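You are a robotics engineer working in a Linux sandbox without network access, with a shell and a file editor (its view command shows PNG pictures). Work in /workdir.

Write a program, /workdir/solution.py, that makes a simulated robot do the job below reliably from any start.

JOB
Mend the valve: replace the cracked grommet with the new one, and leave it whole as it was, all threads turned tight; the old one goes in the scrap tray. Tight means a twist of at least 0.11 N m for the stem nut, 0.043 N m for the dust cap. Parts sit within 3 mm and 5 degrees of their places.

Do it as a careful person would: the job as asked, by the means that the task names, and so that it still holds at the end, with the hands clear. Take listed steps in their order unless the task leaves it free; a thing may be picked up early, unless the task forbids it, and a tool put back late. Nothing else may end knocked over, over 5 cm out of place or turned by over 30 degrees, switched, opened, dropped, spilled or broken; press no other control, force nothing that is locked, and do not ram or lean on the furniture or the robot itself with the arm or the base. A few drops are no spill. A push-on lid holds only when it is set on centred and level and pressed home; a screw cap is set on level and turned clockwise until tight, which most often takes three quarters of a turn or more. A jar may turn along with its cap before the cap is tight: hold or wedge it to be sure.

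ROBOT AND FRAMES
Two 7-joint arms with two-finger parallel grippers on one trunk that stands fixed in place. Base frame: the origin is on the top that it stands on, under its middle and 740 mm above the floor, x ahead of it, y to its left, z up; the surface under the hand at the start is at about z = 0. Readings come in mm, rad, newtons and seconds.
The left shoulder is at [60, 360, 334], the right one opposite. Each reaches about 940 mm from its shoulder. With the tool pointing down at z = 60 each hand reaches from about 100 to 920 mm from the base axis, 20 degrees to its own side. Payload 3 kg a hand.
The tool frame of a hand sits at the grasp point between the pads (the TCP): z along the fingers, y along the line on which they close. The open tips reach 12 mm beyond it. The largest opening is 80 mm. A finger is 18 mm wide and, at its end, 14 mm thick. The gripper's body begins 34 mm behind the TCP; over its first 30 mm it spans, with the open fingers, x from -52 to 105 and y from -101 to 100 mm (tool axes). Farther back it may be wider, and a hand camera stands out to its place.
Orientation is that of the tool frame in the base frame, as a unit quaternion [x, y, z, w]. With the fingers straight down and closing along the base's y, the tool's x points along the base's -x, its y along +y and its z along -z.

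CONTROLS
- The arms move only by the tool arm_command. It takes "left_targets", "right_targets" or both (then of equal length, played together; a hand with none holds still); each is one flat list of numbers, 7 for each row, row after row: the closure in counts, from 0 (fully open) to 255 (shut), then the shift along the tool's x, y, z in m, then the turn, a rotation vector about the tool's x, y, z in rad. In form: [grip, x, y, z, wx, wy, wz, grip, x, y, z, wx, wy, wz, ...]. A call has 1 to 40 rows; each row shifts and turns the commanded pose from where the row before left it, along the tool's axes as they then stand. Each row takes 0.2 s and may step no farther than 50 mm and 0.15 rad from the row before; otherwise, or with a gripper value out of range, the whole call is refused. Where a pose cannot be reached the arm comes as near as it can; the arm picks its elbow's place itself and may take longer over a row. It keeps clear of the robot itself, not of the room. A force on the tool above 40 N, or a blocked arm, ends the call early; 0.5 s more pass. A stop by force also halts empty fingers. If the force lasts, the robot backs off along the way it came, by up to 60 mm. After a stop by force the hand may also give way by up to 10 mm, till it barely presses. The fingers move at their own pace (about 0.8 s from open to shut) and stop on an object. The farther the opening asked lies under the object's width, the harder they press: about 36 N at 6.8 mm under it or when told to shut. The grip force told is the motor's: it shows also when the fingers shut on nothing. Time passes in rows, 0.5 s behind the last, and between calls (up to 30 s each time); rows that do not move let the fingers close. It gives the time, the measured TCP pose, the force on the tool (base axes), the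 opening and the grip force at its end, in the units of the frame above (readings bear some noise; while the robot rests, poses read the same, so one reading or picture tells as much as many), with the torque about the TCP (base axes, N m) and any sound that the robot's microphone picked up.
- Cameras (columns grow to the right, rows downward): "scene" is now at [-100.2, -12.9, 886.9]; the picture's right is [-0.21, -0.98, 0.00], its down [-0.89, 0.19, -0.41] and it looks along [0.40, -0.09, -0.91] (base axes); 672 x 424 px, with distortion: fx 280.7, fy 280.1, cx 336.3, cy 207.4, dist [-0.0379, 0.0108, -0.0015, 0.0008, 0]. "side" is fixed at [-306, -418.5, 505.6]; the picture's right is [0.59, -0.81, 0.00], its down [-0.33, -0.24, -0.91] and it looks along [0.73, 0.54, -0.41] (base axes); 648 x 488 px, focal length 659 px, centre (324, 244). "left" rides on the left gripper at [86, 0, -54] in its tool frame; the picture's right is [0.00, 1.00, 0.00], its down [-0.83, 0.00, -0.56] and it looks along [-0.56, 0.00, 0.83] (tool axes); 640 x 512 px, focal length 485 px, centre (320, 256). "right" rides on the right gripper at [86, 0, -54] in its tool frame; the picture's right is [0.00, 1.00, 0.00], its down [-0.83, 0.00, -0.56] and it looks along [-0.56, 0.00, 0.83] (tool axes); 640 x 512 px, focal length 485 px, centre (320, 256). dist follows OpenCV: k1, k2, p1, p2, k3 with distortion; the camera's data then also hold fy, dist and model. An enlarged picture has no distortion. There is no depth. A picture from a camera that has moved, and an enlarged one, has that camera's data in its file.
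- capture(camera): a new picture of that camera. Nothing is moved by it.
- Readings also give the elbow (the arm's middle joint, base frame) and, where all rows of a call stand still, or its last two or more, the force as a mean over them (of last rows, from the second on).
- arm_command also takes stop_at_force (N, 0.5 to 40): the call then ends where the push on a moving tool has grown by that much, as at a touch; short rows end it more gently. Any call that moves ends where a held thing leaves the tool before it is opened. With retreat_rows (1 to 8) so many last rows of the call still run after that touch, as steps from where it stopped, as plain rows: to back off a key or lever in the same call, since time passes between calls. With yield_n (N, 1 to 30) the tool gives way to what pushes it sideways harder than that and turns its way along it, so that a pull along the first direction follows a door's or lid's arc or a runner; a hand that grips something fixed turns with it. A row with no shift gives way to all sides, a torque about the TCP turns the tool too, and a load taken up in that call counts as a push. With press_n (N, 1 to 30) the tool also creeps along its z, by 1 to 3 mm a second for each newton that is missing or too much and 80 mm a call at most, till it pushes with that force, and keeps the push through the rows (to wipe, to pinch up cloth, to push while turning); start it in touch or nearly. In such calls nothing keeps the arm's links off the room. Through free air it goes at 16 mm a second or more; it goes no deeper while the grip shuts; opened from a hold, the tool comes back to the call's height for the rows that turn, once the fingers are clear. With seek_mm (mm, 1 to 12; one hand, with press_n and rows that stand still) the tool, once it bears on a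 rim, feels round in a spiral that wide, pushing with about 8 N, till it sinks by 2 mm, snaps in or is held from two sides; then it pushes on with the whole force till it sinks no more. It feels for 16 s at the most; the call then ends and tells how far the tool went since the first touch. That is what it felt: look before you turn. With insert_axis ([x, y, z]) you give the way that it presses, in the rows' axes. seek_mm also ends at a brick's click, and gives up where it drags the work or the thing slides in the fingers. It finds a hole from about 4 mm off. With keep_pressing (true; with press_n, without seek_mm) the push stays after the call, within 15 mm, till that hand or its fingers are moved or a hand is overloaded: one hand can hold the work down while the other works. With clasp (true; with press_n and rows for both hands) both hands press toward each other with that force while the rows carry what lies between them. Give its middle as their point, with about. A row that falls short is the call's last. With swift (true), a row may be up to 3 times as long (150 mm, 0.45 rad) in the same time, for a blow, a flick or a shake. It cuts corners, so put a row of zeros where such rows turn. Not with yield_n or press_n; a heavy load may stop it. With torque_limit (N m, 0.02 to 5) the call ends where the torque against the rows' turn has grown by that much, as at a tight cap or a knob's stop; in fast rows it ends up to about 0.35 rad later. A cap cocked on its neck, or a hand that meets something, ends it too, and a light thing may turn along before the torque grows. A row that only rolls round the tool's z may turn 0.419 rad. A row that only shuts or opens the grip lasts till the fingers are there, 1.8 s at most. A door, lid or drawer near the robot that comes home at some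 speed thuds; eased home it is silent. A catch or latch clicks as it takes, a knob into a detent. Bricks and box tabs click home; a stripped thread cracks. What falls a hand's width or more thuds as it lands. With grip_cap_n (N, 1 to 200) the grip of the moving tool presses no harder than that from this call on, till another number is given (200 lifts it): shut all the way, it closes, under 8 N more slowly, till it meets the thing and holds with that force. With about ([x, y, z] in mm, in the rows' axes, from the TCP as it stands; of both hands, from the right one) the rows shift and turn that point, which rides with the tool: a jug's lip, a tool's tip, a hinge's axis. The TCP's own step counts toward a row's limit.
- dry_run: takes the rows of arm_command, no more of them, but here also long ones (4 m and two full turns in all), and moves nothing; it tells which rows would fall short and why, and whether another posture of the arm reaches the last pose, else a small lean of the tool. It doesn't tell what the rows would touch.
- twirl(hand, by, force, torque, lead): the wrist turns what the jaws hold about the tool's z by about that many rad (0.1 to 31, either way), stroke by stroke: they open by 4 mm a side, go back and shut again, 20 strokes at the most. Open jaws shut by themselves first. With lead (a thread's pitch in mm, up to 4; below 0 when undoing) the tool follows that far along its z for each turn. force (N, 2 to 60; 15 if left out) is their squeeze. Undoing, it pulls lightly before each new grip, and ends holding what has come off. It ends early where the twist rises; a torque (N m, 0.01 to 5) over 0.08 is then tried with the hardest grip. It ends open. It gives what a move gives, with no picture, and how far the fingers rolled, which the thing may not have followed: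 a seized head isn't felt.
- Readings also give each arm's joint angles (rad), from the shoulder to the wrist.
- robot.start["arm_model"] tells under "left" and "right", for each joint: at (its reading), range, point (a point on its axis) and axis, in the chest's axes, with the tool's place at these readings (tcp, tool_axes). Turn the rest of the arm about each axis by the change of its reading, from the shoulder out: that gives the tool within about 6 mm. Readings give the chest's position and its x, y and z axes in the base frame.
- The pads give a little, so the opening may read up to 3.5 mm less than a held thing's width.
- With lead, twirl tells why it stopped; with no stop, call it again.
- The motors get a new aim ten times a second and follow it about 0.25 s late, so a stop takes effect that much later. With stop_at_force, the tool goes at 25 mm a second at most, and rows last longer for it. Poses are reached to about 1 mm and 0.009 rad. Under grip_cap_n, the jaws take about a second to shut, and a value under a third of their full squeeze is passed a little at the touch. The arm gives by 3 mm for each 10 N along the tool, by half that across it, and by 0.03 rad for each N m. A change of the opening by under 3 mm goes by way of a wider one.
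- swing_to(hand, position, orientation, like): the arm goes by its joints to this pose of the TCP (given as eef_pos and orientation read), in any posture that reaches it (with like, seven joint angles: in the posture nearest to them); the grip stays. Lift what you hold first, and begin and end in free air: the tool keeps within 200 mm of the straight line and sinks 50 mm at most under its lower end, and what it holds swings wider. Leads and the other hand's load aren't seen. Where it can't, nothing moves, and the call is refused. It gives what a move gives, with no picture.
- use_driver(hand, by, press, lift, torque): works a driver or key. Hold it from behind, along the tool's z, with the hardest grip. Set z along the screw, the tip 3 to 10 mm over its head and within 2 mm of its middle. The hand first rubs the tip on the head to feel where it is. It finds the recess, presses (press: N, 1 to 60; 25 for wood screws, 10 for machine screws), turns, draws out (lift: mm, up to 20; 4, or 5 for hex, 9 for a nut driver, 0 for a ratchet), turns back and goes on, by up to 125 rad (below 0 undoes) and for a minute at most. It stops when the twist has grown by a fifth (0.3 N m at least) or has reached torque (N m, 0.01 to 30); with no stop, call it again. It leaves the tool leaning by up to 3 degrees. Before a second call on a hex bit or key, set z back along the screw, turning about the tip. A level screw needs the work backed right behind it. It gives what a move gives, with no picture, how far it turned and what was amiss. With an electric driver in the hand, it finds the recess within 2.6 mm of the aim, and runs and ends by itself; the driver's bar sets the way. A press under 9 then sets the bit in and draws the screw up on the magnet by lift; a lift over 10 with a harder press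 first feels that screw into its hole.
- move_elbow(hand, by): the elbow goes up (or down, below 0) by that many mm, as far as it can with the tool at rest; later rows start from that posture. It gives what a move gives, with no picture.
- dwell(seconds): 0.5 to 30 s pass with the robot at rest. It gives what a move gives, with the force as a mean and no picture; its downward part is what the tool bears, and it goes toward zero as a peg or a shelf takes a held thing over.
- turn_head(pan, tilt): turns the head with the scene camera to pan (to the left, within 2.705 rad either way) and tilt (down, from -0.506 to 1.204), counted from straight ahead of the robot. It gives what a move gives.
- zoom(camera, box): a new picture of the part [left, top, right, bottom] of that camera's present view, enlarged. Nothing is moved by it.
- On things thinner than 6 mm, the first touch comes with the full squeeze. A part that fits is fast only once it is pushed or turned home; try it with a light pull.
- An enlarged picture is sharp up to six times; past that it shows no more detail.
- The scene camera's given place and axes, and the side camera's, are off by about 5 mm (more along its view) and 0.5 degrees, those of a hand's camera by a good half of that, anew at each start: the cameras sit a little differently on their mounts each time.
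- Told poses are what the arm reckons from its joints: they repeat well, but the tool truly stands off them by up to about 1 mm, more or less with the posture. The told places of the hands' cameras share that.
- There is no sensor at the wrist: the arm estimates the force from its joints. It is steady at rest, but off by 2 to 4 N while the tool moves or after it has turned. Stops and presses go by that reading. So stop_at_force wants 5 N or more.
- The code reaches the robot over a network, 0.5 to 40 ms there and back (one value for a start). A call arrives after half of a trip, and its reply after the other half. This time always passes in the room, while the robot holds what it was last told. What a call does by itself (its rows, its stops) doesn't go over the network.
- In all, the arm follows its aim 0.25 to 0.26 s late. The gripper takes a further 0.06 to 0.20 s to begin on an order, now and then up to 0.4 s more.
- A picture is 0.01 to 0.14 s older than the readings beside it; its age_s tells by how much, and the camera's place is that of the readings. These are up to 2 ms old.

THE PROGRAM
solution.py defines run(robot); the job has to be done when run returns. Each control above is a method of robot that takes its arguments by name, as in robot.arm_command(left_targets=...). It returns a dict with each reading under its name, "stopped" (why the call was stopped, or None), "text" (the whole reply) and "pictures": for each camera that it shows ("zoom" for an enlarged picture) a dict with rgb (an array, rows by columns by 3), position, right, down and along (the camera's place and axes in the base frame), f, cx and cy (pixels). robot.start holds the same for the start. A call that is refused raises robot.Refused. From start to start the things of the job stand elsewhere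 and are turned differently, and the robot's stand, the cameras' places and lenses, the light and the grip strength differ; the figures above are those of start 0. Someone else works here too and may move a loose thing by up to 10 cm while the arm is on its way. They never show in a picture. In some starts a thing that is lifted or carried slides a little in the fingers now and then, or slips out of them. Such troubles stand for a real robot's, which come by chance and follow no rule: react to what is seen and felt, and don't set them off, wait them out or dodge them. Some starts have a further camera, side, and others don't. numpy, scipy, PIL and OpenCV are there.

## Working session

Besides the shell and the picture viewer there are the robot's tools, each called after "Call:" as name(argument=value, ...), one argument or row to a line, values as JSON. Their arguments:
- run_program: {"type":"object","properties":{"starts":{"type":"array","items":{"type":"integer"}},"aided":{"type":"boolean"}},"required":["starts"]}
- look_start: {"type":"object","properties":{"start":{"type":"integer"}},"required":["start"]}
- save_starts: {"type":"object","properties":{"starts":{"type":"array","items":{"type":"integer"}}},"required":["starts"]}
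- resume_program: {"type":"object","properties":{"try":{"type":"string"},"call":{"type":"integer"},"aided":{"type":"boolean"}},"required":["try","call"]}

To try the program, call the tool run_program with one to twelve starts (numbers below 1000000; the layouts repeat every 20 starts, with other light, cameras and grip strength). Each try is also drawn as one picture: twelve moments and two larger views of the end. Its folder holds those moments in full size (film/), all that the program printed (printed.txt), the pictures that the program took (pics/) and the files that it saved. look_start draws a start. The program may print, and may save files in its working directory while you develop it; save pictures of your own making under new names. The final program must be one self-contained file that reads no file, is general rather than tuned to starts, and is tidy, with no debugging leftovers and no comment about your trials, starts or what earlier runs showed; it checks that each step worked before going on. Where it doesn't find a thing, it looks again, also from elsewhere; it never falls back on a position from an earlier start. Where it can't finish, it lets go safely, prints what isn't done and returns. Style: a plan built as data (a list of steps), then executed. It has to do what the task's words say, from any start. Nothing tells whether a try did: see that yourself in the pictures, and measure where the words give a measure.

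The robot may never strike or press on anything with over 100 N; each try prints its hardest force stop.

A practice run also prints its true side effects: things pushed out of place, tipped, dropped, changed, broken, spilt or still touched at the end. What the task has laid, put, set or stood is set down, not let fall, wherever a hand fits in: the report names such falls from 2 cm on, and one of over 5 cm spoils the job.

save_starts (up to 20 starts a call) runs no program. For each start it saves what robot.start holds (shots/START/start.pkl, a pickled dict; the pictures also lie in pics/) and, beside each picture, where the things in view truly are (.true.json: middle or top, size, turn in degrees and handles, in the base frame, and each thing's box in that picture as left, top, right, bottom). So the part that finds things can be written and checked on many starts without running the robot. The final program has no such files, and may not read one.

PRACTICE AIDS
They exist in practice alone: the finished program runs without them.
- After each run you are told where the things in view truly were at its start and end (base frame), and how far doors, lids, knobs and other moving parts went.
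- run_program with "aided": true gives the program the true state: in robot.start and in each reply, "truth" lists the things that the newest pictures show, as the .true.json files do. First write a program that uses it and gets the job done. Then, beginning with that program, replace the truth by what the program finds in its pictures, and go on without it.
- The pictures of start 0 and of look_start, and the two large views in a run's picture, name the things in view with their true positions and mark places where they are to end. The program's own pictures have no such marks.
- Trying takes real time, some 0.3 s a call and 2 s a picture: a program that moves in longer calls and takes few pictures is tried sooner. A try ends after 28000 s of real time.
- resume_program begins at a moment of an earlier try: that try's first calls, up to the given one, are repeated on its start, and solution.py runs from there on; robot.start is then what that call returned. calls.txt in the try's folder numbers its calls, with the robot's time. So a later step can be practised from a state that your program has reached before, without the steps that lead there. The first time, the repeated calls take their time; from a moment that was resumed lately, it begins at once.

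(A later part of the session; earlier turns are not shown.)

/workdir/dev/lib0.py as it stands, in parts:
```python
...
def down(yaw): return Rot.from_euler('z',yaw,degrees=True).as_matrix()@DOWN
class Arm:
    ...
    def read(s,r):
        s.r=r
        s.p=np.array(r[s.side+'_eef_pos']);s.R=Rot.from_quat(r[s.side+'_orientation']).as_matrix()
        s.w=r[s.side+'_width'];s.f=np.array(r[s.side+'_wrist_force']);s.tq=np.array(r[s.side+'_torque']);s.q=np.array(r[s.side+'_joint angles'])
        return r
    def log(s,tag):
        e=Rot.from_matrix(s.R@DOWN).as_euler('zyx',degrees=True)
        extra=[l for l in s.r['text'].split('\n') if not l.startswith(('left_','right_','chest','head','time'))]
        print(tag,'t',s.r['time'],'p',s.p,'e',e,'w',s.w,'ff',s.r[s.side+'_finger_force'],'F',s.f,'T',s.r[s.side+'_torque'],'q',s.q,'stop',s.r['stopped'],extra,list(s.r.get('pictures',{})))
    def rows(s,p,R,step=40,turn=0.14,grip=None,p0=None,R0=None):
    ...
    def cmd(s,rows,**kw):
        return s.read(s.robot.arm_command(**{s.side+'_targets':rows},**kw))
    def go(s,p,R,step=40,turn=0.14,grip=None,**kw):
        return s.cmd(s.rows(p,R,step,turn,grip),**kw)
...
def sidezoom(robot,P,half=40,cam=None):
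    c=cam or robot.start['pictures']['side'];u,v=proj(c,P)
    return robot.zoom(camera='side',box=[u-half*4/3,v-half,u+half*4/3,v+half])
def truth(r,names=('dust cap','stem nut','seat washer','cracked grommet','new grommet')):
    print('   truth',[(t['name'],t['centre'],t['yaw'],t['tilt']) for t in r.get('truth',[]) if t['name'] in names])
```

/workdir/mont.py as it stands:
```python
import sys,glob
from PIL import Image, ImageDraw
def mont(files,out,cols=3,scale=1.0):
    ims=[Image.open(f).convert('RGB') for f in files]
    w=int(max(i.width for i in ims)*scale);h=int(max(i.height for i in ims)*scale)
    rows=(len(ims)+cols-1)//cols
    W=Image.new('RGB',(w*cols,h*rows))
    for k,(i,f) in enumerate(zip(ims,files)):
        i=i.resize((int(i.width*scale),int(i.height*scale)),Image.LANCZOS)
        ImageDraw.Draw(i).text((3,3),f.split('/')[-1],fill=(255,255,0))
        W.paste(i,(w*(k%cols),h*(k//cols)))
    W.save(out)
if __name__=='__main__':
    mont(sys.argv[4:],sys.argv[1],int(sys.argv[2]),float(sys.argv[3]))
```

View /workdir/pics/a.png

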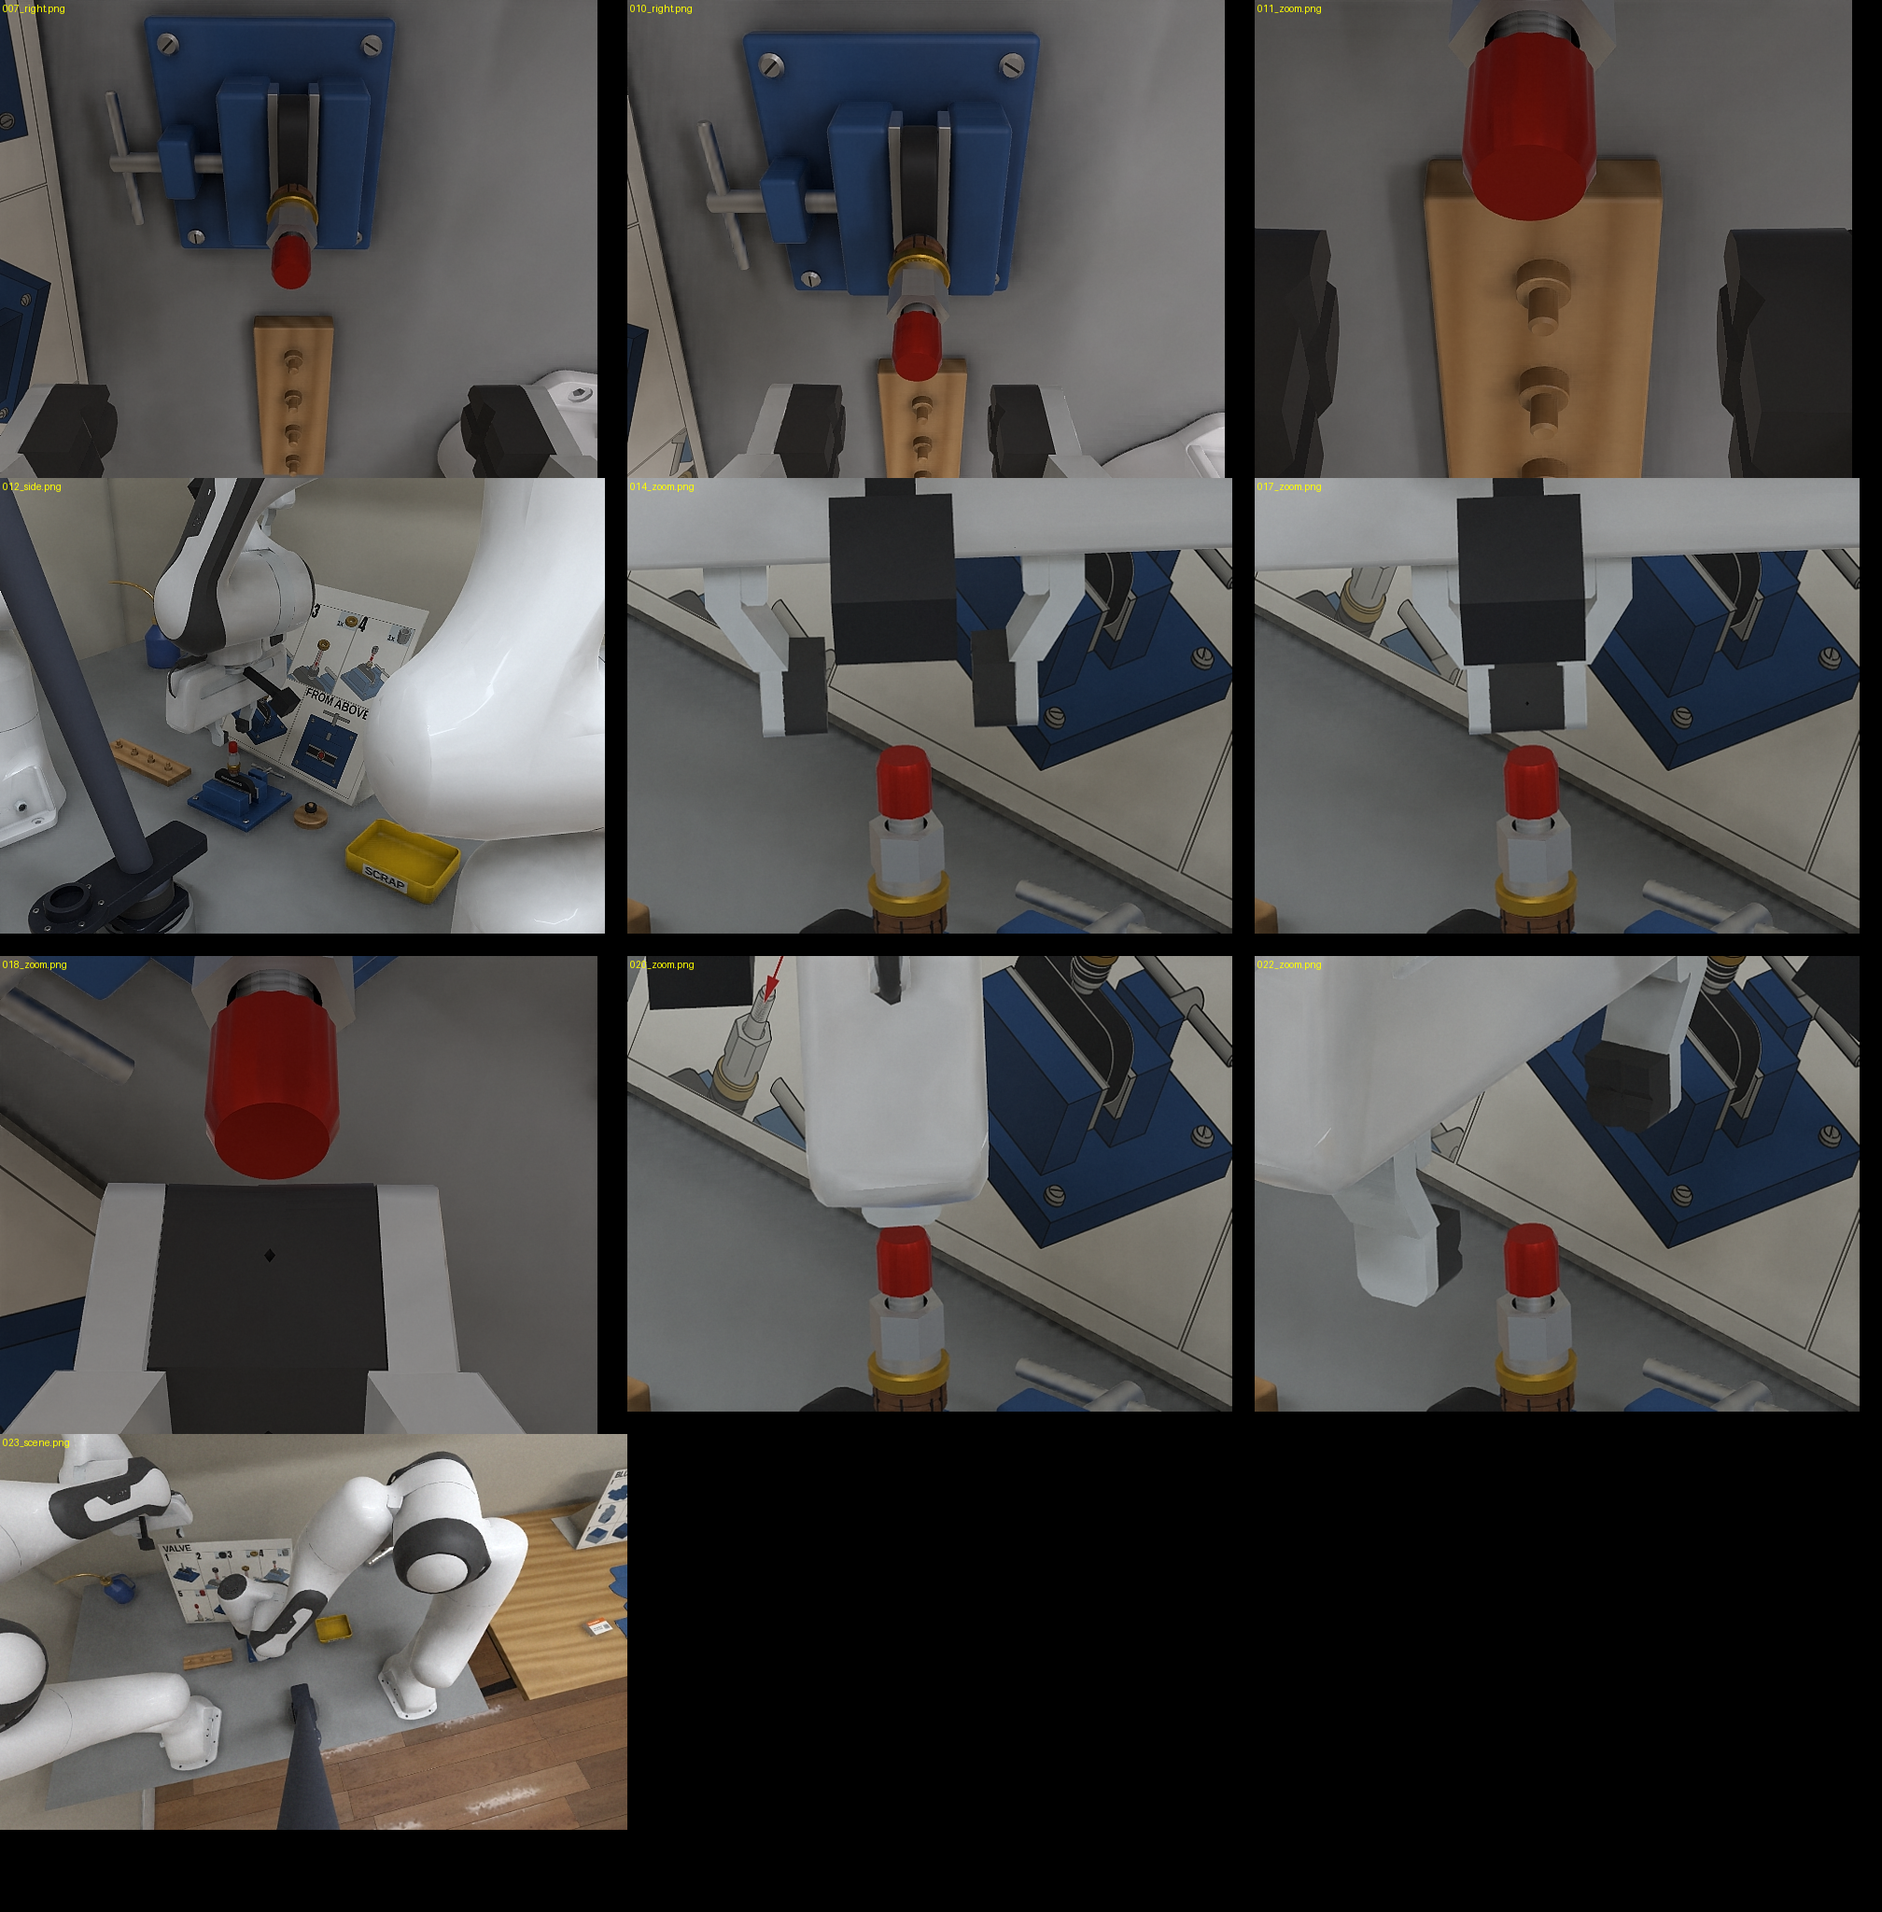

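```bash
cd /workdir; sed -i "s/if not l.startswith(('left_','right_','chest','head','time'))\]/if not l.startswith(('left_','right_','chest','head','time','right joints','left joints'))]/; s/,list(s.r.get('pictures',{})))/)/" dev/lib0.py
cat >> dev/lib0.py <<'EOF'
def exact(a,p,R,n=3,tol=0.25,**kw):
    for k in range(n):
        a.go(p,R,**kw)
        if np.linalg.norm(a.p-p)<tol: break
def quiet():
    print(' '*1900)
EOF
cat > dev/e2.py <<'EOF'
def run(robot):
    a=Arm(robot,'right')
    a.go([300,-50,380],down(45))
    exact(a,[250,100,130],down(90),grip=150)
    exact(a,[250,100,101],down(90));a.log('at')
    robot.zoom(camera='right',box=[200,320,440,512])
    for k in range(5):
        a.read(robot.twirl(hand='right',by=-3.0,force=15,lead=-1.0));a.log('twirl')
        truth(sidezoom(robot,[250,100,90],25))
        robot.zoom(camera='right',box=[200,320,440,512])
        if a.w<14: break
    a.go(a.p+[0,0,25],a.R,step=5);a.log('up')
    truth(sidezoom(robot,[250,100,90],25))
    robot.zoom(camera='right',box=[170,280,450,512])
    quiet()
EOF
cat dev/lib0.py dev/e2.py > solution.py
cat > last.sh <<'EOF'
#!/bin/bash
# usage: last.sh cols scale
cd /workdir; d=$(ls -d runs/* | tail -1); echo $d; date; sed 's/ *$//' $d/printed.txt | cut -c1-420;  python3 mont.py pics/a.png ${1:-4} ${2:-0.6} $(ls $d/pics/*.png | grep -v /000_)
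EOF
chmod +x last.sh
```

```text
(no output)
```

Call:
run_program(
  starts=[0],
  aided=true,
)

```text
start 0: the program ran to its end; ended at 121 s after 26 calls; force stops 0; side effects: none; picture: runs/004_start0/film.png
truly, at the start (base frame, mm): new grommet middle [287.0, -8.0, 20.0], turned -80.0 degrees; seat washer middle [250.0, 100.0, 68.0], turned -90.0 degrees; stem nut middle [250.0, 100.0, 78.0], turned -90.0 degrees; dust cap middle [250.0, 100.0, 97.0], turned -90.0 degrees; cracked grommet middle [250.0, 100.0, 62.0], turned -90.0 degrees; scrap top [270.0, -160.0, 4.0], turned -90.0 degrees; leaflet middle [472.0, 152.0, 133.0], turned -99.0 degrees; peg stand middle [250.0, 300.0, 13.0], turned -90.0 degrees
truly, at the end (base frame, mm): new grommet middle [287.0, -8.0, 20.0], turned -80.0 degrees; seat washer middle [250.0, 100.0, 68.0], turned -90.0 degrees; stem nut middle [250.0, 100.0, 78.0], turned -90.0 degrees; dust cap middle [250.0, 100.0, 99.0], turned 45.0 degrees; cracked grommet middle [250.0, 100.0, 62.0], turned -90.0 degrees; scrap top [270.0, -160.0, 4.0], turned -90.0 degrees; round peg block middle [287.0, -8.0, 13.0], turned -80.0 degrees; leaflet middle [472.0, 152.0, 133.0], turned -99.0 degrees; peg stand middle [250.0, 300.0, 13.0], turned -90.0 degrees; scrap tray middle [270.0, -160.0, 14.0], turned -90.0 degrees
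[250.0, 100.0, 68.0], -90.0, 0), ('stem nut', [250.0, 100.0, 78.0], -90.0, 0), ('dust cap', [250.0, 100.0, 99.0], 45.0, 0), ('cracked grommet', [250.0, 100.0, 62.0], -90.0, 0)]
up t 120.6 p [250.3  98.9 127.6] e [-67.83  -0.82  -0.83] w 33.4 ff 0.0 F [ 2.  -3.4  3.3] T [0.42, 0.28, 0.09] q [-0.03  0.57  1.17  2.35 -0.85  0.76 -3.33] stop None []
   truth [('new grommet', [287.0, -8.0, 20.0], -80.0, 0), ('seat washer', [250.0, 100.0, 68.0], -90.0, 0), ('stem nut', [250.0, 100.0, 78.0], -90.0, 0), ('dust cap', [250.0, 100.0, 99.0], 45.0, 0), ('cracked grommet', [250.0, 100.0, 62.0], -90.0, 0)]
```

```bash
/workdir/last.sh 4 0.65
```

```text
runs/004_start0
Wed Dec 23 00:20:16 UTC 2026
at t 8.0 p [250.2 100.3 100.8] e [89.84  0.16 -0.32] w 33.0 ff 0.1 F [ 1.6 -2.4  5.1] T [0.27, 0.16, 0.09] q [ 0.8   0.3   0.35  2.4  -0.22  0.48 -0.23] stop None []
twirl t 19.6 p [250.4  98.7 101.1] e [-97.87   0.    -0.  ] w 20.4 ff 0.1 F [ 2.6 -2.7  3.9] T [0.29, 0.27, 0.12] q [ 0.22  0.46  0.9   2.37 -0.69  0.58 -2.92] stop None ['fingers rolled: -3.002', 'strokes: 2']
   truth [('new grommet', [287.0, -8.0, 20.0], -80.0, 0), ('seat washer', [250.0, 100.0, 68.0], -90.0, 0), ('stem nut', [250.0, 100.0, 78.0], -90.0, 0), ('dust cap', [250.0, 100.0, 97.0], 59.0, 0), ('cracked grommet', [250.0, 100.0, 62.0], -90.0, 0)]
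twirl t 46.3 p [250.   99.  101.7] e [-105.11    0.06   -0.48] w 19.4 ff 0.0 F [ 0.2 -1.6  5. ] T [0.15, 0.1, 0.12] q [ 0.19  0.48  0.93  2.36 -0.71  0.61 -2.77] stop None ['fingers rolled: -3.002', 'strokes: 3']
   truth [('new grommet', [287.0, -8.0, 20.0], -80.0, 0), ('seat washer', [250.0, 100.0, 68.0], -90.0, 0), ('stem nut', [250.0, 100.0, 78.0], -90.0, 0), ('dust cap', [250.0, 100.0, 97.0], -128.0, 0), ('cracked grommet', [250.0, 100.0, 62.0], -90.0, 0)]
twirl t 73.0 p [250.2  99.9 101.8] e [-112.18   -0.16   -0.86] w 19.4 ff 0.1 F [ 2.3 -1.8  3.2] T [0.26, 0.3, 0.13] q [ 0.18  0.49  0.94  2.35 -0.73  0.62 -2.63] stop None ['fingers rolled: -3.002', 'strokes: 3']
   truth [('new grommet', [287.0, -8.0, 20.0], -80.0, 0), ('seat washer', [250.0, 100.0, 68.0], -90.0, 0), ('stem nut', [250.0, 100.0, 78.0], -90.0, 0), ('dust cap', [250.0, 100.0, 98.0], 45.0, 0), ('cracked grommet', [250.0, 100.0, 62.0], -90.0, 0)]
twirl t 100.6 p [250.4 100.2 102.3] e [-120.26   -0.41   -0.95] w 19.1 ff 0.1 F [ 1.6 -1.7  4.9] T [0.26, 0.19, 0.14] q [ 0.18  0.49  0.94  2.35 -0.73  0.63 -2.49] stop None ['fingers rolled: -3.002', 'strokes: 3']
   truth [('new grommet', [287.0, -8.0, 20.0], -80.0, 0), ('seat washer', [250.0, 100.0, 68.0], -90.0, 0), ('stem nut', [250.0, 100.0, 78.0], -90.0, 0), ('dust cap', [250.0, 100.0, 98.0], -130.0, 0), ('cracked grommet', [250.0, 100.0, 62.0], -90.0, 0)]
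twirl t 119.0 p [250.3  99.9 102.6] e [-67.83  -0.82  -0.83] w 20.4 ff 0.0 F [ 0.9 -0.5  3.9] T [0.11, 0.13, 0.17] q [ 0.04  0.61  1.08  2.33 -0.92  0.72 -3.29] stop None ['fingers rolled: -3.002', 'strokes: 2']
   truth [('new grommet', [287.0, -8.0, 20.0], -80.0, 0), ('seat washer', [250.0, 100.0, 68.0], -90.0, 0), ('stem nut', [250.0, 100.0, 78.0], -90.0, 0), ('dust cap', [250.0, 100.0, 99.0], 45.0, 0), ('cracked grommet', [250.0, 100.0, 62.0], -90.0, 0)]
up t 120.6 p [250.3  98.9 127.6] e [-67.83  -0.82  -0.83] w 33.4 ff 0.0 F [ 2.  -3.4  3.3] T [0.42, 0.28, 0.09] q [-0.03  0.57  1.17  2.35 -0.85  0.76 -3.33] stop None []
   truth [('new grommet', [287.0, -8.0, 20.0], -80.0, 0), ('seat washer', [250.0, 100.0, 68.0], -90.0, 0), ('stem nut', [250.0, 100.0, 78.0], -90.0, 0), ('dust cap', [250.0, 100.0, 99.0], 45.0, 0), ('cracked grommet', [250.0, 100.0, 62.0], -90.0, 0)]
```

View /workdir/pics/a.png

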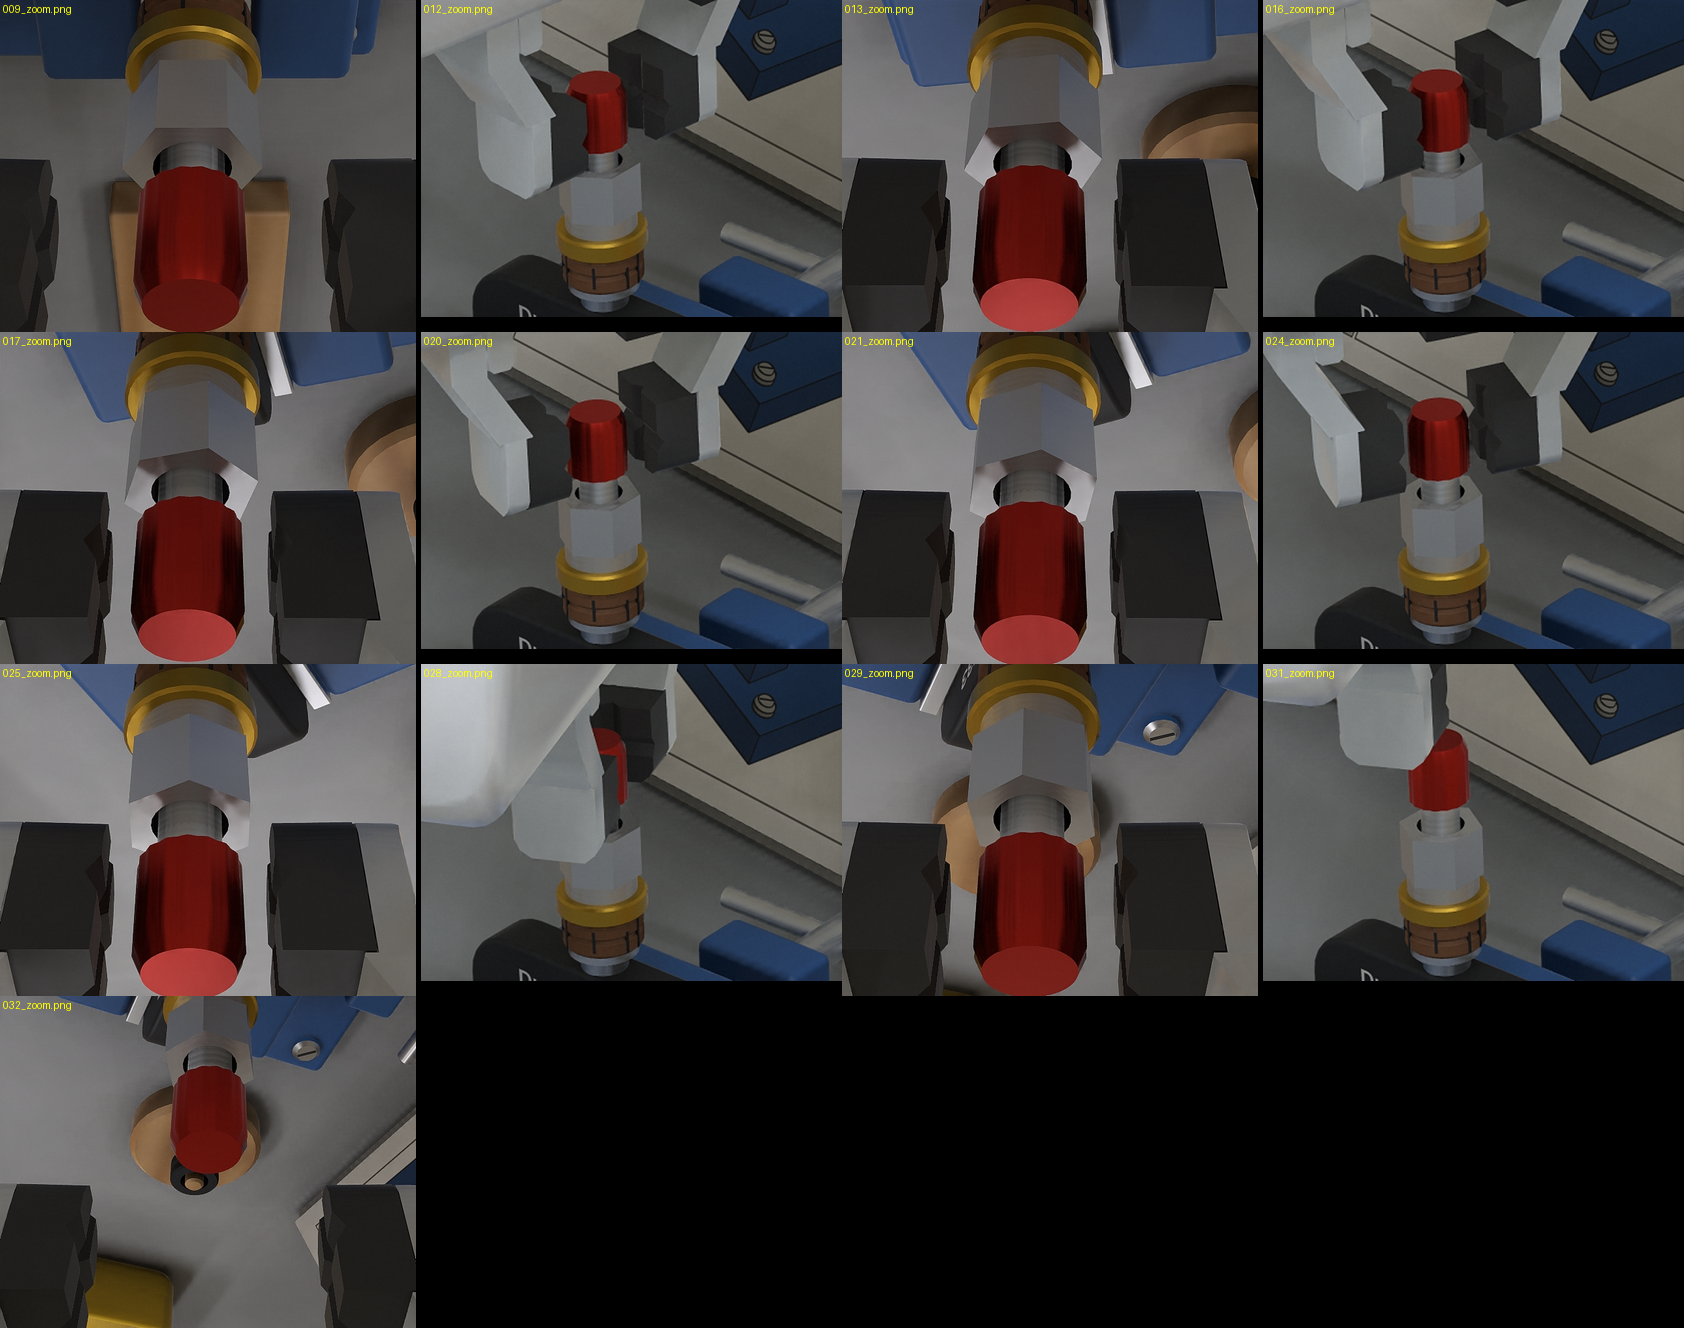

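```bash
cd /workdir; cat >> dev/lib0.py <<'EOF'
def cnt(w): return int(round(255*(1-w/80)))
def row(g,x=0,y=0,z=0,rz=0): return [g,x/1000,y/1000,z/1000,0,0,rz]
def roll(g,ang):
    n=int(np.ceil(abs(ang)/0.41));return row(g,rz=ang/n)*n
EOF
cat > dev/e3.py <<'EOF'
def undo(robot,a,w,n,pitch):
    for k in range(n):
        a.cmd(row(255)+roll(255,-math.pi),grip_cap_n=15);a.log('turned')
        z=a.p[2]
        a.cmd(row(255,z=-2.5));a.log('pull')
        if a.p[2]-z>2.0: return True
        a.cmd(row(255,z=2.5-pitch/2)+row(cnt(w))+roll(cnt(w),math.pi));a.log('back')
def run(robot):
    a=Arm(robot,'right')
    a.go([280,-50,380],down(0))
    exact(a,[250,100,130],down(0),grip=cnt(25))
    for k in range(4):
        a.cmd(row(a.grip,x=0.2,y=0.2,z=0.2));a.log('small')
    for k in range(4):
        a.cmd(row(a.grip,x=-0.2,y=-0.2,z=-0.2));a.log('small-')
    exact(a,[251.5,101,101],down(0));a.log('at')
    robot.zoom(camera='right',box=[200,320,440,512])
    a.cmd(row(255),grip_cap_n=15);a.log('shut')
    robot.zoom(camera='right',box=[200,320,440,512])
    a.cmd(row(255));a.log('still')
    a.cmd(row(cnt(25)));a.log('open')
    exact(a,[250,100,101],down(0));a.log('at')
    undo(robot,a,22,10,0.9)
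    truth(sidezoom(robot,[250,100,90],25))
    a.cmd(row(255,z=-5)*5);a.log('up')
    truth(sidezoom(robot,[250,100,100],25))
    robot.zoom(camera='right',box=[170,280,450,512])
    quiet()
EOF
cat dev/lib0.py dev/e3.py > solution.py
```

```text
(no output)
```

Call:
run_program(
  starts=[0],
  aided=true,
)

```text
start 0: the program ran to its end; ended at 64 s after 47 calls; force stops 0; side effects: vr cap is still touched; picture: runs/005_start0/film.png
truly, at the start (base frame, mm): new grommet middle [287.0, -8.0, 20.0], turned -80.0 degrees; seat washer middle [250.0, 100.0, 68.0], turned -90.0 degrees; stem nut middle [250.0, 100.0, 78.0], turned -90.0 degrees; dust cap middle [250.0, 100.0, 97.0], turned -90.0 degrees; cracked grommet middle [250.0, 100.0, 62.0], turned -90.0 degrees; scrap top [270.0, -160.0, 4.0], turned -90.0 degrees; leaflet middle [472.0, 152.0, 133.0], turned -99.0 degrees; peg stand middle [250.0, 300.0, 13.0], turned -90.0 degrees
truly, at the end (base frame, mm): new grommet middle [287.0, -8.0, 20.0], turned -80.0 degrees; seat washer middle [250.0, 100.0, 68.0], turned -90.0 degrees; stem nut middle [250.0, 100.0, 78.0], turned -90.0 degrees; dust cap middle [251.0, 100.0, 127.0], turned 67.0 degrees; cracked grommet middle [250.0, 100.0, 62.0], turned -90.0 degrees; scrap top [270.0, -160.0, 4.0], turned -90.0 degrees; round peg block middle [287.0, -8.0, 13.0], turned -80.0 degrees; leaflet middle [472.0, 152.0, 133.0], turned -99.0 degrees; peg stand middle [250.0, 300.0, 13.0], turned -90.0 degrees; scrap tray middle [270.0, -160.0, 14.0], turned -90.0 degrees
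50.0, 100.0, 68.0], -90.0, 0), ('stem nut', [250.0, 100.0, 78.0], -90.0, 0), ('dust cap', [251.0, 100.0, 102.0], 67.0, 1), ('cracked grommet', [250.0, 100.0, 62.0], -90.0, 0)]
up t 64.0 p [250.1  99.5 130.9] e [180.     0.23   0.23] w 11.4 ff 12.9 F [ 1.6 -3.   5.2] T [0.34, 0.28, 0.12] q [ 0.    0.5   1.13  2.37 -0.74  0.69 -1.45] stop None []
   truth [('new grommet', [287.0, -8.0, 20.0], -80.0, 0), ('seat washer', [250.0, 100.0, 68.0], -90.0, 0), ('stem nut', [250.0, 100.0, 78.0], -90.0, 0), ('dust cap', [251.0, 100.0, 127.0], 67.0, 1), ('cracked grommet', [250.0, 100.0, 62.0], -90.0, 0)]
```

```bash
/workdir/last.sh 3 0.7
```

```text
runs/005_start0
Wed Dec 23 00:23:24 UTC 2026
small t 6.4 p [249.9  99.9 130.5] e [-0.11 -0.34  0.23] w 25.6 ff 0.1 F [0.8 1.1 1. ] T [-0.14, 0.05, 0.09] q [ 0.62  0.24  0.54  2.41 -0.24  0.54  1.36] stop None []
small t 7.2 p [249.7 100.7 129.6] e [-0.11 -0.34  0.23] w 25.6 ff 0.1 F [1.4 0.2 1.1] T [0.04, 0.1, -0.02] q [ 0.62  0.24  0.54  2.4  -0.25  0.54  1.36] stop None []
small t 7.9 p [249.8 100.8 129.6] e [-0.11 -0.34  0.23] w 25.6 ff 0.1 F [ 1.5 -0.2  2. ] T [0.1, 0.13, -0.01] q [ 0.62  0.24  0.54  2.4  -0.25  0.54  1.36] stop None []
small t 8.6 p [249.8 100.7 129.6] e [-0.11 -0.34  0.23] w 25.6 ff 0.1 F [ 1.1 -0.3  2.2] T [0.08, 0.08, -0.02] q [ 0.62  0.24  0.54  2.4  -0.25  0.54  1.36] stop None []
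small- t 9.3 p [249.8 100.7 129.6] e [-0.11 -0.34  0.23] w 25.6 ff 0.1 F [1.6 0.1 2.5] T [0.04, 0.13, -0.01] q [ 0.62  0.24  0.54  2.4  -0.25  0.54  1.36] stop None []
small- t 10.0 p [249.8 100.7 129.6] e [-0.11 -0.34  0.23] w 25.6 ff 0.0 F [1.4 0.6 2.6] T [-0.01, 0.12, -0.02] q [ 0.62  0.24  0.54  2.4  -0.25  0.54  1.36] stop None []
small- t 10.7 p [249.8 100.7 129.6] e [-0.11 -0.34  0.23] w 25.6 ff 0.1 F [1.3 0.9 2.7] T [-0.06, 0.1, 0.01] q [ 0.62  0.24  0.54  2.4  -0.25  0.54  1.36] stop None []
small- t 11.5 p [249.8 100.7 129.6] e [-0.11 -0.34  0.23] w 25.6 ff 0.1 F [1.2 1.  2.8] T [-0.05, 0.1, 0.02] q [ 0.62  0.24  0.54  2.4  -0.25  0.54  1.36] stop None []
at t 13.6 p [251.  101.7 101.4] e [ 0.    0.34 -0.23] w 25.6 ff 0.1 F [0.4 1.5 1.3] T [-0.05, 0.01, 0.17] q [ 0.65  0.32  0.49  2.39 -0.32  0.5   1.4 ] stop None []
shut t 15.2 p [251.2  99.7 100.8] e [-0.11  0.34 -0.23] w 12.3 ff 12.7 F [-0.8 -4.5  3.4] T [-0.22, 0.12, 0.01] q [ 0.65  0.32  0.49  2.39 -0.31  0.49  1.4 ] stop None []
still t 15.9 p [251.2  99.7 100.8] e [-0.11  0.34 -0.23] w 12.3 ff 12.8 F [-0.6 -4.4  3.5] T [-0.22, 0.13, 0.03] q [ 0.65  0.32  0.49  2.39 -0.31  0.49  1.4 ] stop None []
open t 17.3 p [251.2  99.7 100.8] e [-0.11  0.34 -0.23] w 25.4 ff 0.1 F [1.5 1.7 1.9] T [-0.16, 0.18, 0.06] q [ 0.65  0.32  0.49  2.39 -0.31  0.49  1.4 ] stop None []
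at t 19.4 p [249.9  99.1 100.5] e [-0.12  0.23  0.34] w 25.4 ff 0.0 F [-0.3  2.9  1.1] T [-0.17, 0.0, 0.03] q [ 0.65  0.32  0.49  2.4  -0.31  0.48  1.4 ] stop None []
turned t 22.5 p [250.3  99.8 101.3] e [-179.43    0.23   -0.  ] w 11.4 ff 15.6 F [ 0.  -3.6  7.6] T [0.39, -0.02, 0.16] q [ 0.09  0.56  1.02  2.35 -0.83  0.66 -1.4 ] stop None []
pull t 23.2 p [250.2  99.8 101.4] e [180.     0.34  -0.  ] w 11.4 ff 15.7 F [ 2.  -4.3  2.1] T [0.6, 0.17, 0.19] q [ 0.09  0.56  1.02  2.35 -0.83  0.65 -1.4 ] stop None []
back t 26.0 p [250.4  99.9 101.1] e [-0.34  0.46  0.23] w 22.4 ff 0.0 F [0.3 0.5 1.8] T [-0.06, -0.03, 0.17] q [ 0.65  0.32  0.49  2.4  -0.3   0.48  1.39] stop None []
turned t 28.9 p [249.9  99.8 101.6] e [-179.43    0.11   -0.12] w 11.4 ff 15.8 F [-1.5 -5.7 11.1] T [0.36, 0.19, 0.21] q [ 0.09  0.56  1.02  2.35 -0.83  0.66 -1.4 ] stop None []
pull t 29.6 p [249.8  99.8 101.6] e [-180.      0.23   -0.11] w 11.4 ff 15.4 F [ 1.8 -2.9 -0.4] T [0.55, 0.26, 0.18] q [ 0.09  0.56  1.02  2.35 -0.83  0.65 -1.39] stop None []
back t 32.3 p [250.8 100.1 101.6] e [-0.69  0.57  0.12] w 22.4 ff 0.1 F [0.3 2.  1. ] T [-0.05, 0.06, 0.1] q [ 0.67  0.31  0.47  2.4  -0.29  0.48  1.39] stop None []
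turned t 35.5 p [249.6  99.5 101.9] e [-179.43    0.11   -0.12] w 11.4 ff 15.7 F [-2.1 -5.1  4.5] T [0.54, 0.19, 0.13] q [ 0.09  0.56  1.03  2.35 -0.84  0.66 -1.4 ] stop None []
pull t 36.2 p [249.6  99.5 102. ] e [-179.77    0.23   -0.12] w 11.4 ff 15.9 F [-0.2 -2.  -2.1] T [0.58, 0.29, 0.08] q [ 0.08  0.56  1.03  2.35 -0.83  0.66 -1.39] stop None []
back t 38.9 p [250.8  99.4 101.7] e [-0.57  0.34  0.12] w 22.4 ff 0.1 F [0.4 1.  1.9] T [0.0, 0.02, 0.19] q [ 0.68  0.31  0.46  2.4  -0.29  0.48  1.39] stop None []
turned t 42.0 p [249.9  99.6 102.4] e [-179.54    0.12    0.11] w 11.4 ff 16.0 F [-0.6 -3.3  6.5] T [0.48, 0.27, 0.16] q [ 0.09  0.56  1.02  2.35 -0.83  0.65 -1.4 ] stop None []
pull t 42.7 p [249.9  99.6 102.5] e [-179.89    0.23    0.11] w 11.4 ff 16.0 F [-0.1 -0.2 -0.4] T [0.42, 0.33, 0.18] q [ 0.09  0.56  1.02  2.35 -0.83  0.65 -1.4 ] stop None []
back t 45.5 p [250.6 100.  102.4] e [-0.46  0.34  0.  ] w 22.4 ff 0.0 F [0.3 2.1 2.6] T [-0.18, 0.06, 0.08] q [ 0.65  0.31  0.5   2.4  -0.31  0.49  1.4 ] stop None []
turned t 48.6 p [250.   99.5 102.6] e [-179.54    0.23    0.11] w 11.4 ff 15.8 F [-0.1 -5.2  5.3] T [0.49, 0.31, 0.25] q [ 0.09  0.56  1.02  2.35 -0.83  0.65 -1.4 ] stop None []
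pull t 49.3 p [250.   99.5 102.7] e [-179.89    0.23    0.11] w 11.4 ff 16.0 F [ 0.4 -2.8  1.1] T [0.42, 0.21, 0.19] q [ 0.09  0.56  1.02  2.35 -0.82  0.65 -1.4 ] stop None []
back t 52.0 p [250.4  99.6 102.7] e [-0.46  0.34  0.23] w 22.4 ff 0.0 F [ 0.9  0.4 -0.2] T [0.03, 0.04, 0.04] q [ 0.65  0.31  0.49  2.4  -0.3   0.48  1.4 ] stop None []
turned t 55.1 p [250.3  99.5 103. ] e [-179.66    0.      0.11] w 11.4 ff 15.8 F [ 0.7 -4.4  6.9] T [0.53, 0.11, 0.13] q [ 0.09  0.55  1.02  2.35 -0.82  0.65 -1.4 ] stop None []
pull t 55.9 p [250.3  99.5 103.1] e [179.89   0.11   0.11] w 11.4 ff 15.8 F [ 0.9 -1.6 -1.6] T [0.42, 0.09, 0.11] q [ 0.09  0.55  1.02  2.35 -0.82  0.65 -1.4 ] stop None []
back t 58.6 p [250.9  99.9 103. ] e [-0.46  0.46  0.35] w 22.4 ff 0.0 F [0.2 1.3 0.6] T [0.08, 0.04, 0.02] q [ 0.66  0.31  0.48  2.4  -0.29  0.48  1.38] stop None []
turned t 61.7 p [250.1  99.6 103.8] e [-179.31    0.23    0.23] w 11.4 ff 13.3 F [-1.8 -3.1  6.4] T [0.39, 0.2, 0.09] q [ 0.08  0.56  1.03  2.35 -0.83  0.65 -1.41] stop None []
pull t 62.4 p [250.4  99.4 106. ] e [-179.89    0.23    0.23] w 11.4 ff 13.2 F [-0.5 -3.   5. ] T [0.35, 0.16, 0.17] q [ 0.07  0.55  1.03  2.35 -0.82  0.65 -1.4 ] stop None []
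   truth [('new grommet', [287.0, -8.0, 20.0], -80.0, 0), ('seat washer', [250.0, 100.0, 68.0], -90.0, 0), ('stem nut', [250.0, 100.0, 78.0], -90.0, 0), ('dust cap', [251.0, 100.0, 102.0], 67.0, 1), ('cracked grommet', [250.0, 100.0, 62.0], -90.0, 0)]
up t 64.0 p [250.1  99.5 130.9] e [180.     0.23   0.23] w 11.4 ff 12.9 F [ 1.6 -3.   5.2] T [0.34, 0.28, 0.12] q [ 0.    0.5   1.13  2.37 -0.74  0.69 -1.45] stop None []
   truth [('new grommet', [287.0, -8.0, 20.0], -80.0, 0), ('seat washer', [250.0, 100.0, 68.0], -90.0, 0), ('stem nut', [250.0, 100.0, 78.0], -90.0, 0), ('dust cap', [251.0, 100.0, 127.0], 67.0, 1), ('cracked grommet', [250.0, 100.0, 62.0], -90.0, 0)]
```

View /workdir/pics/a.png

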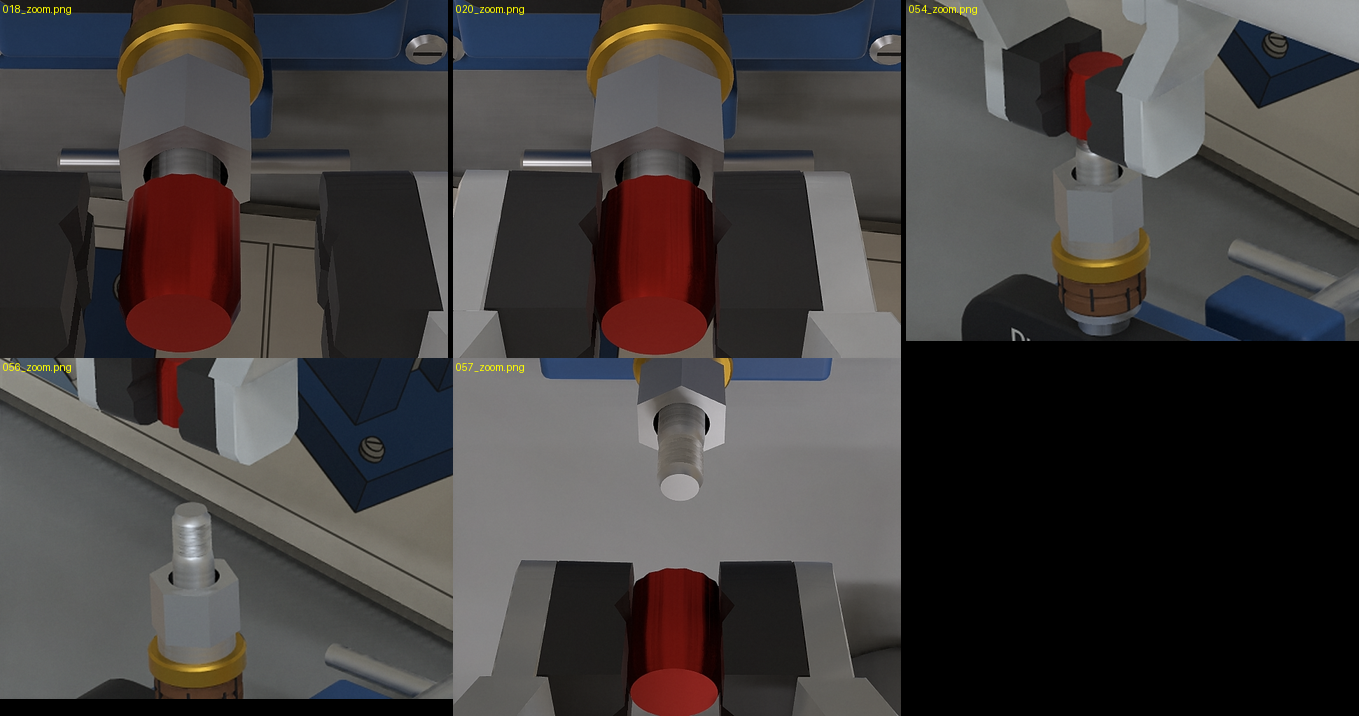

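```bash
cd /workdir; tail -4 runs/005_start0/calls.txt
python3 - <<'EOF'
import re
s=open('/workdir/dev/lib0.py').read()
s=s.replace("""'F',s.f,'T',s.r[s.side+'_torque'],'q',s.q,'stop',s.r['stopped'],extra)""","""'F',s.f,'Tz',s.r[s.side+'_torque'][2],s.r['stopped'] or '',extra or '')""")
s=s.replace("""[(t['name'],t['centre'],t['yaw'],t['tilt']) for""","""[(t['name'][-3:],*[int(x) for x in t['centre']],int(t['yaw']),t['tilt']) for""")
open('/workdir/dev/lib0.py','w').write(s)
EOF
cat > dev/e4.py <<'EOF'
def undo(robot,a,w,n,pitch,F):
    for k in range(n):
        a.cmd(row(255)+roll(255,-math.pi),grip_cap_n=F);a.log('turned')
        z=a.p[2]
        a.cmd(row(255,z=-2.5))
        if a.p[2]-z>1.5: a.log('free');return True
        a.cmd(row(255,z=2.5-pitch/2)+row(cnt(w))+roll(cnt(w),math.pi))
def hz(robot): return robot.zoom(camera='right',box=[170,280,450,512])
def park(robot,a,xy,z,yaw):
    a.go([*xy,130],down(yaw))
    a.go([*xy,z+8],down(yaw));a.log('hover')
    a.cmd(row(255,z=2)*6,stop_at_force=6);a.log('touch')
    hz(robot)
    a.cmd(row(cnt(30))+row(cnt(30),z=-10)*2);a.grip=cnt(30);a.log('rel')
    truth(hz(robot))
    a.go([*xy,130],down(yaw))
def run(robot):
    a=Arm(robot,'right')
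    a.go([250,100,135],down(90))
    park(robot,a,[190,-40],13,90)
    a.go([160,-60,20],down(90),grip=0)
    robot.zoom(camera='right',box=[470,400,610,512])
    a.cmd(row(0,z=2)*8,stop_at_force=6);a.log('table')
    a.go([160,-60,130],down(90))
    a.go([250,100,130],down(90),grip=cnt(26))
    hz(robot)
    a.go([250,100,130],down(0),grip=cnt(26))
    a.go([250,100,110],down(0));a.log('pre')
    a.go([250,100,83],down(0));a.log('at')
    hz(robot)
    undo(robot,a,26,16,1.0,20)
    a.cmd(row(255,z=-5)*8);a.grip=255;a.log('up')
    truth(hz(robot))
    a.go([250,100,135],down(90))
    park(robot,a,[190,-80],13,90)
    quiet()
EOF
cat dev/lib0.py dev/e4.py > solution.py
```

```text
44 62.4 s zoom
45 64.0 s arm_command
46 64.0 s zoom
47 64.0 s zoom
```

Call:
resume_program(
  try="runs/005_start0",
  call=47,
  aided=true,
)

```text
start 0: the program ran to its end; ended at 181 s after 66 calls; force stops 2, the hardest at 40 N; side effects: none; picture: runs/006_start0/film.png
truly, at the start (base frame, mm): new grommet middle [287.0, -8.0, 20.0], turned -80.0 degrees; seat washer middle [250.0, 100.0, 68.0], turned -90.0 degrees; stem nut middle [250.0, 100.0, 78.0], turned -90.0 degrees; dust cap middle [250.0, 100.0, 97.0], turned -90.0 degrees; cracked grommet middle [250.0, 100.0, 62.0], turned -90.0 degrees; scrap top [270.0, -160.0, 4.0], turned -90.0 degrees; leaflet middle [472.0, 152.0, 133.0], turned -99.0 degrees; peg stand middle [250.0, 300.0, 13.0], turned -90.0 degrees
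truly, at the end (base frame, mm): new grommet middle [287.0, -8.0, 20.0], turned -80.0 degrees; seat washer middle [250.0, 100.0, 68.0], turned -91.0 degrees; stem nut middle [190.0, -79.0, 8.0], turned 0.0 degrees; dust cap middle [189.0, -40.0, 7.0], turned -23.0 degrees; cracked grommet middle [250.0, 100.0, 62.0], turned -90.0 degrees; scrap top [270.0, -160.0, 4.0], turned -90.0 degrees; scrap tray middle [270.0, -160.0, 14.0], turned -90.0 degrees; round peg block middle [287.0, -8.0, 13.0], turned -80.0 degrees; leaflet middle [472.0, 152.0, 133.0], turned -99.0 degrees; peg stand middle [250.0, 300.0, 13.0], turned -90.0 degrees
s much as was asked; the commanded pose now lies on the row's line, as far along as the tool got ['stops so far: 2, the hardest at 40 N', "stopped in row 6 (right hand): the force on the tool changed by as much as was asked; the commanded pose now lies on the row's line, as far along as the tool got"]
rel t 179.7 p [190.4 -79.8  32.7] e [90.16  0.    0.16] w 29.8 ff 0.0 F [0.3 0.6 2.3] Tz 0.04  ['stops so far: 2, the hardest at 40 N']
   truth [('met', 287, -8, 20, -80, 0), ('her', 250, 100, 68, -91, 0), ('nut', 190, -79, 8, 0, 0), ('cap', 189, -40, 7, -23, 0), ('met', 250, 100, 62, -90, 0)]
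```

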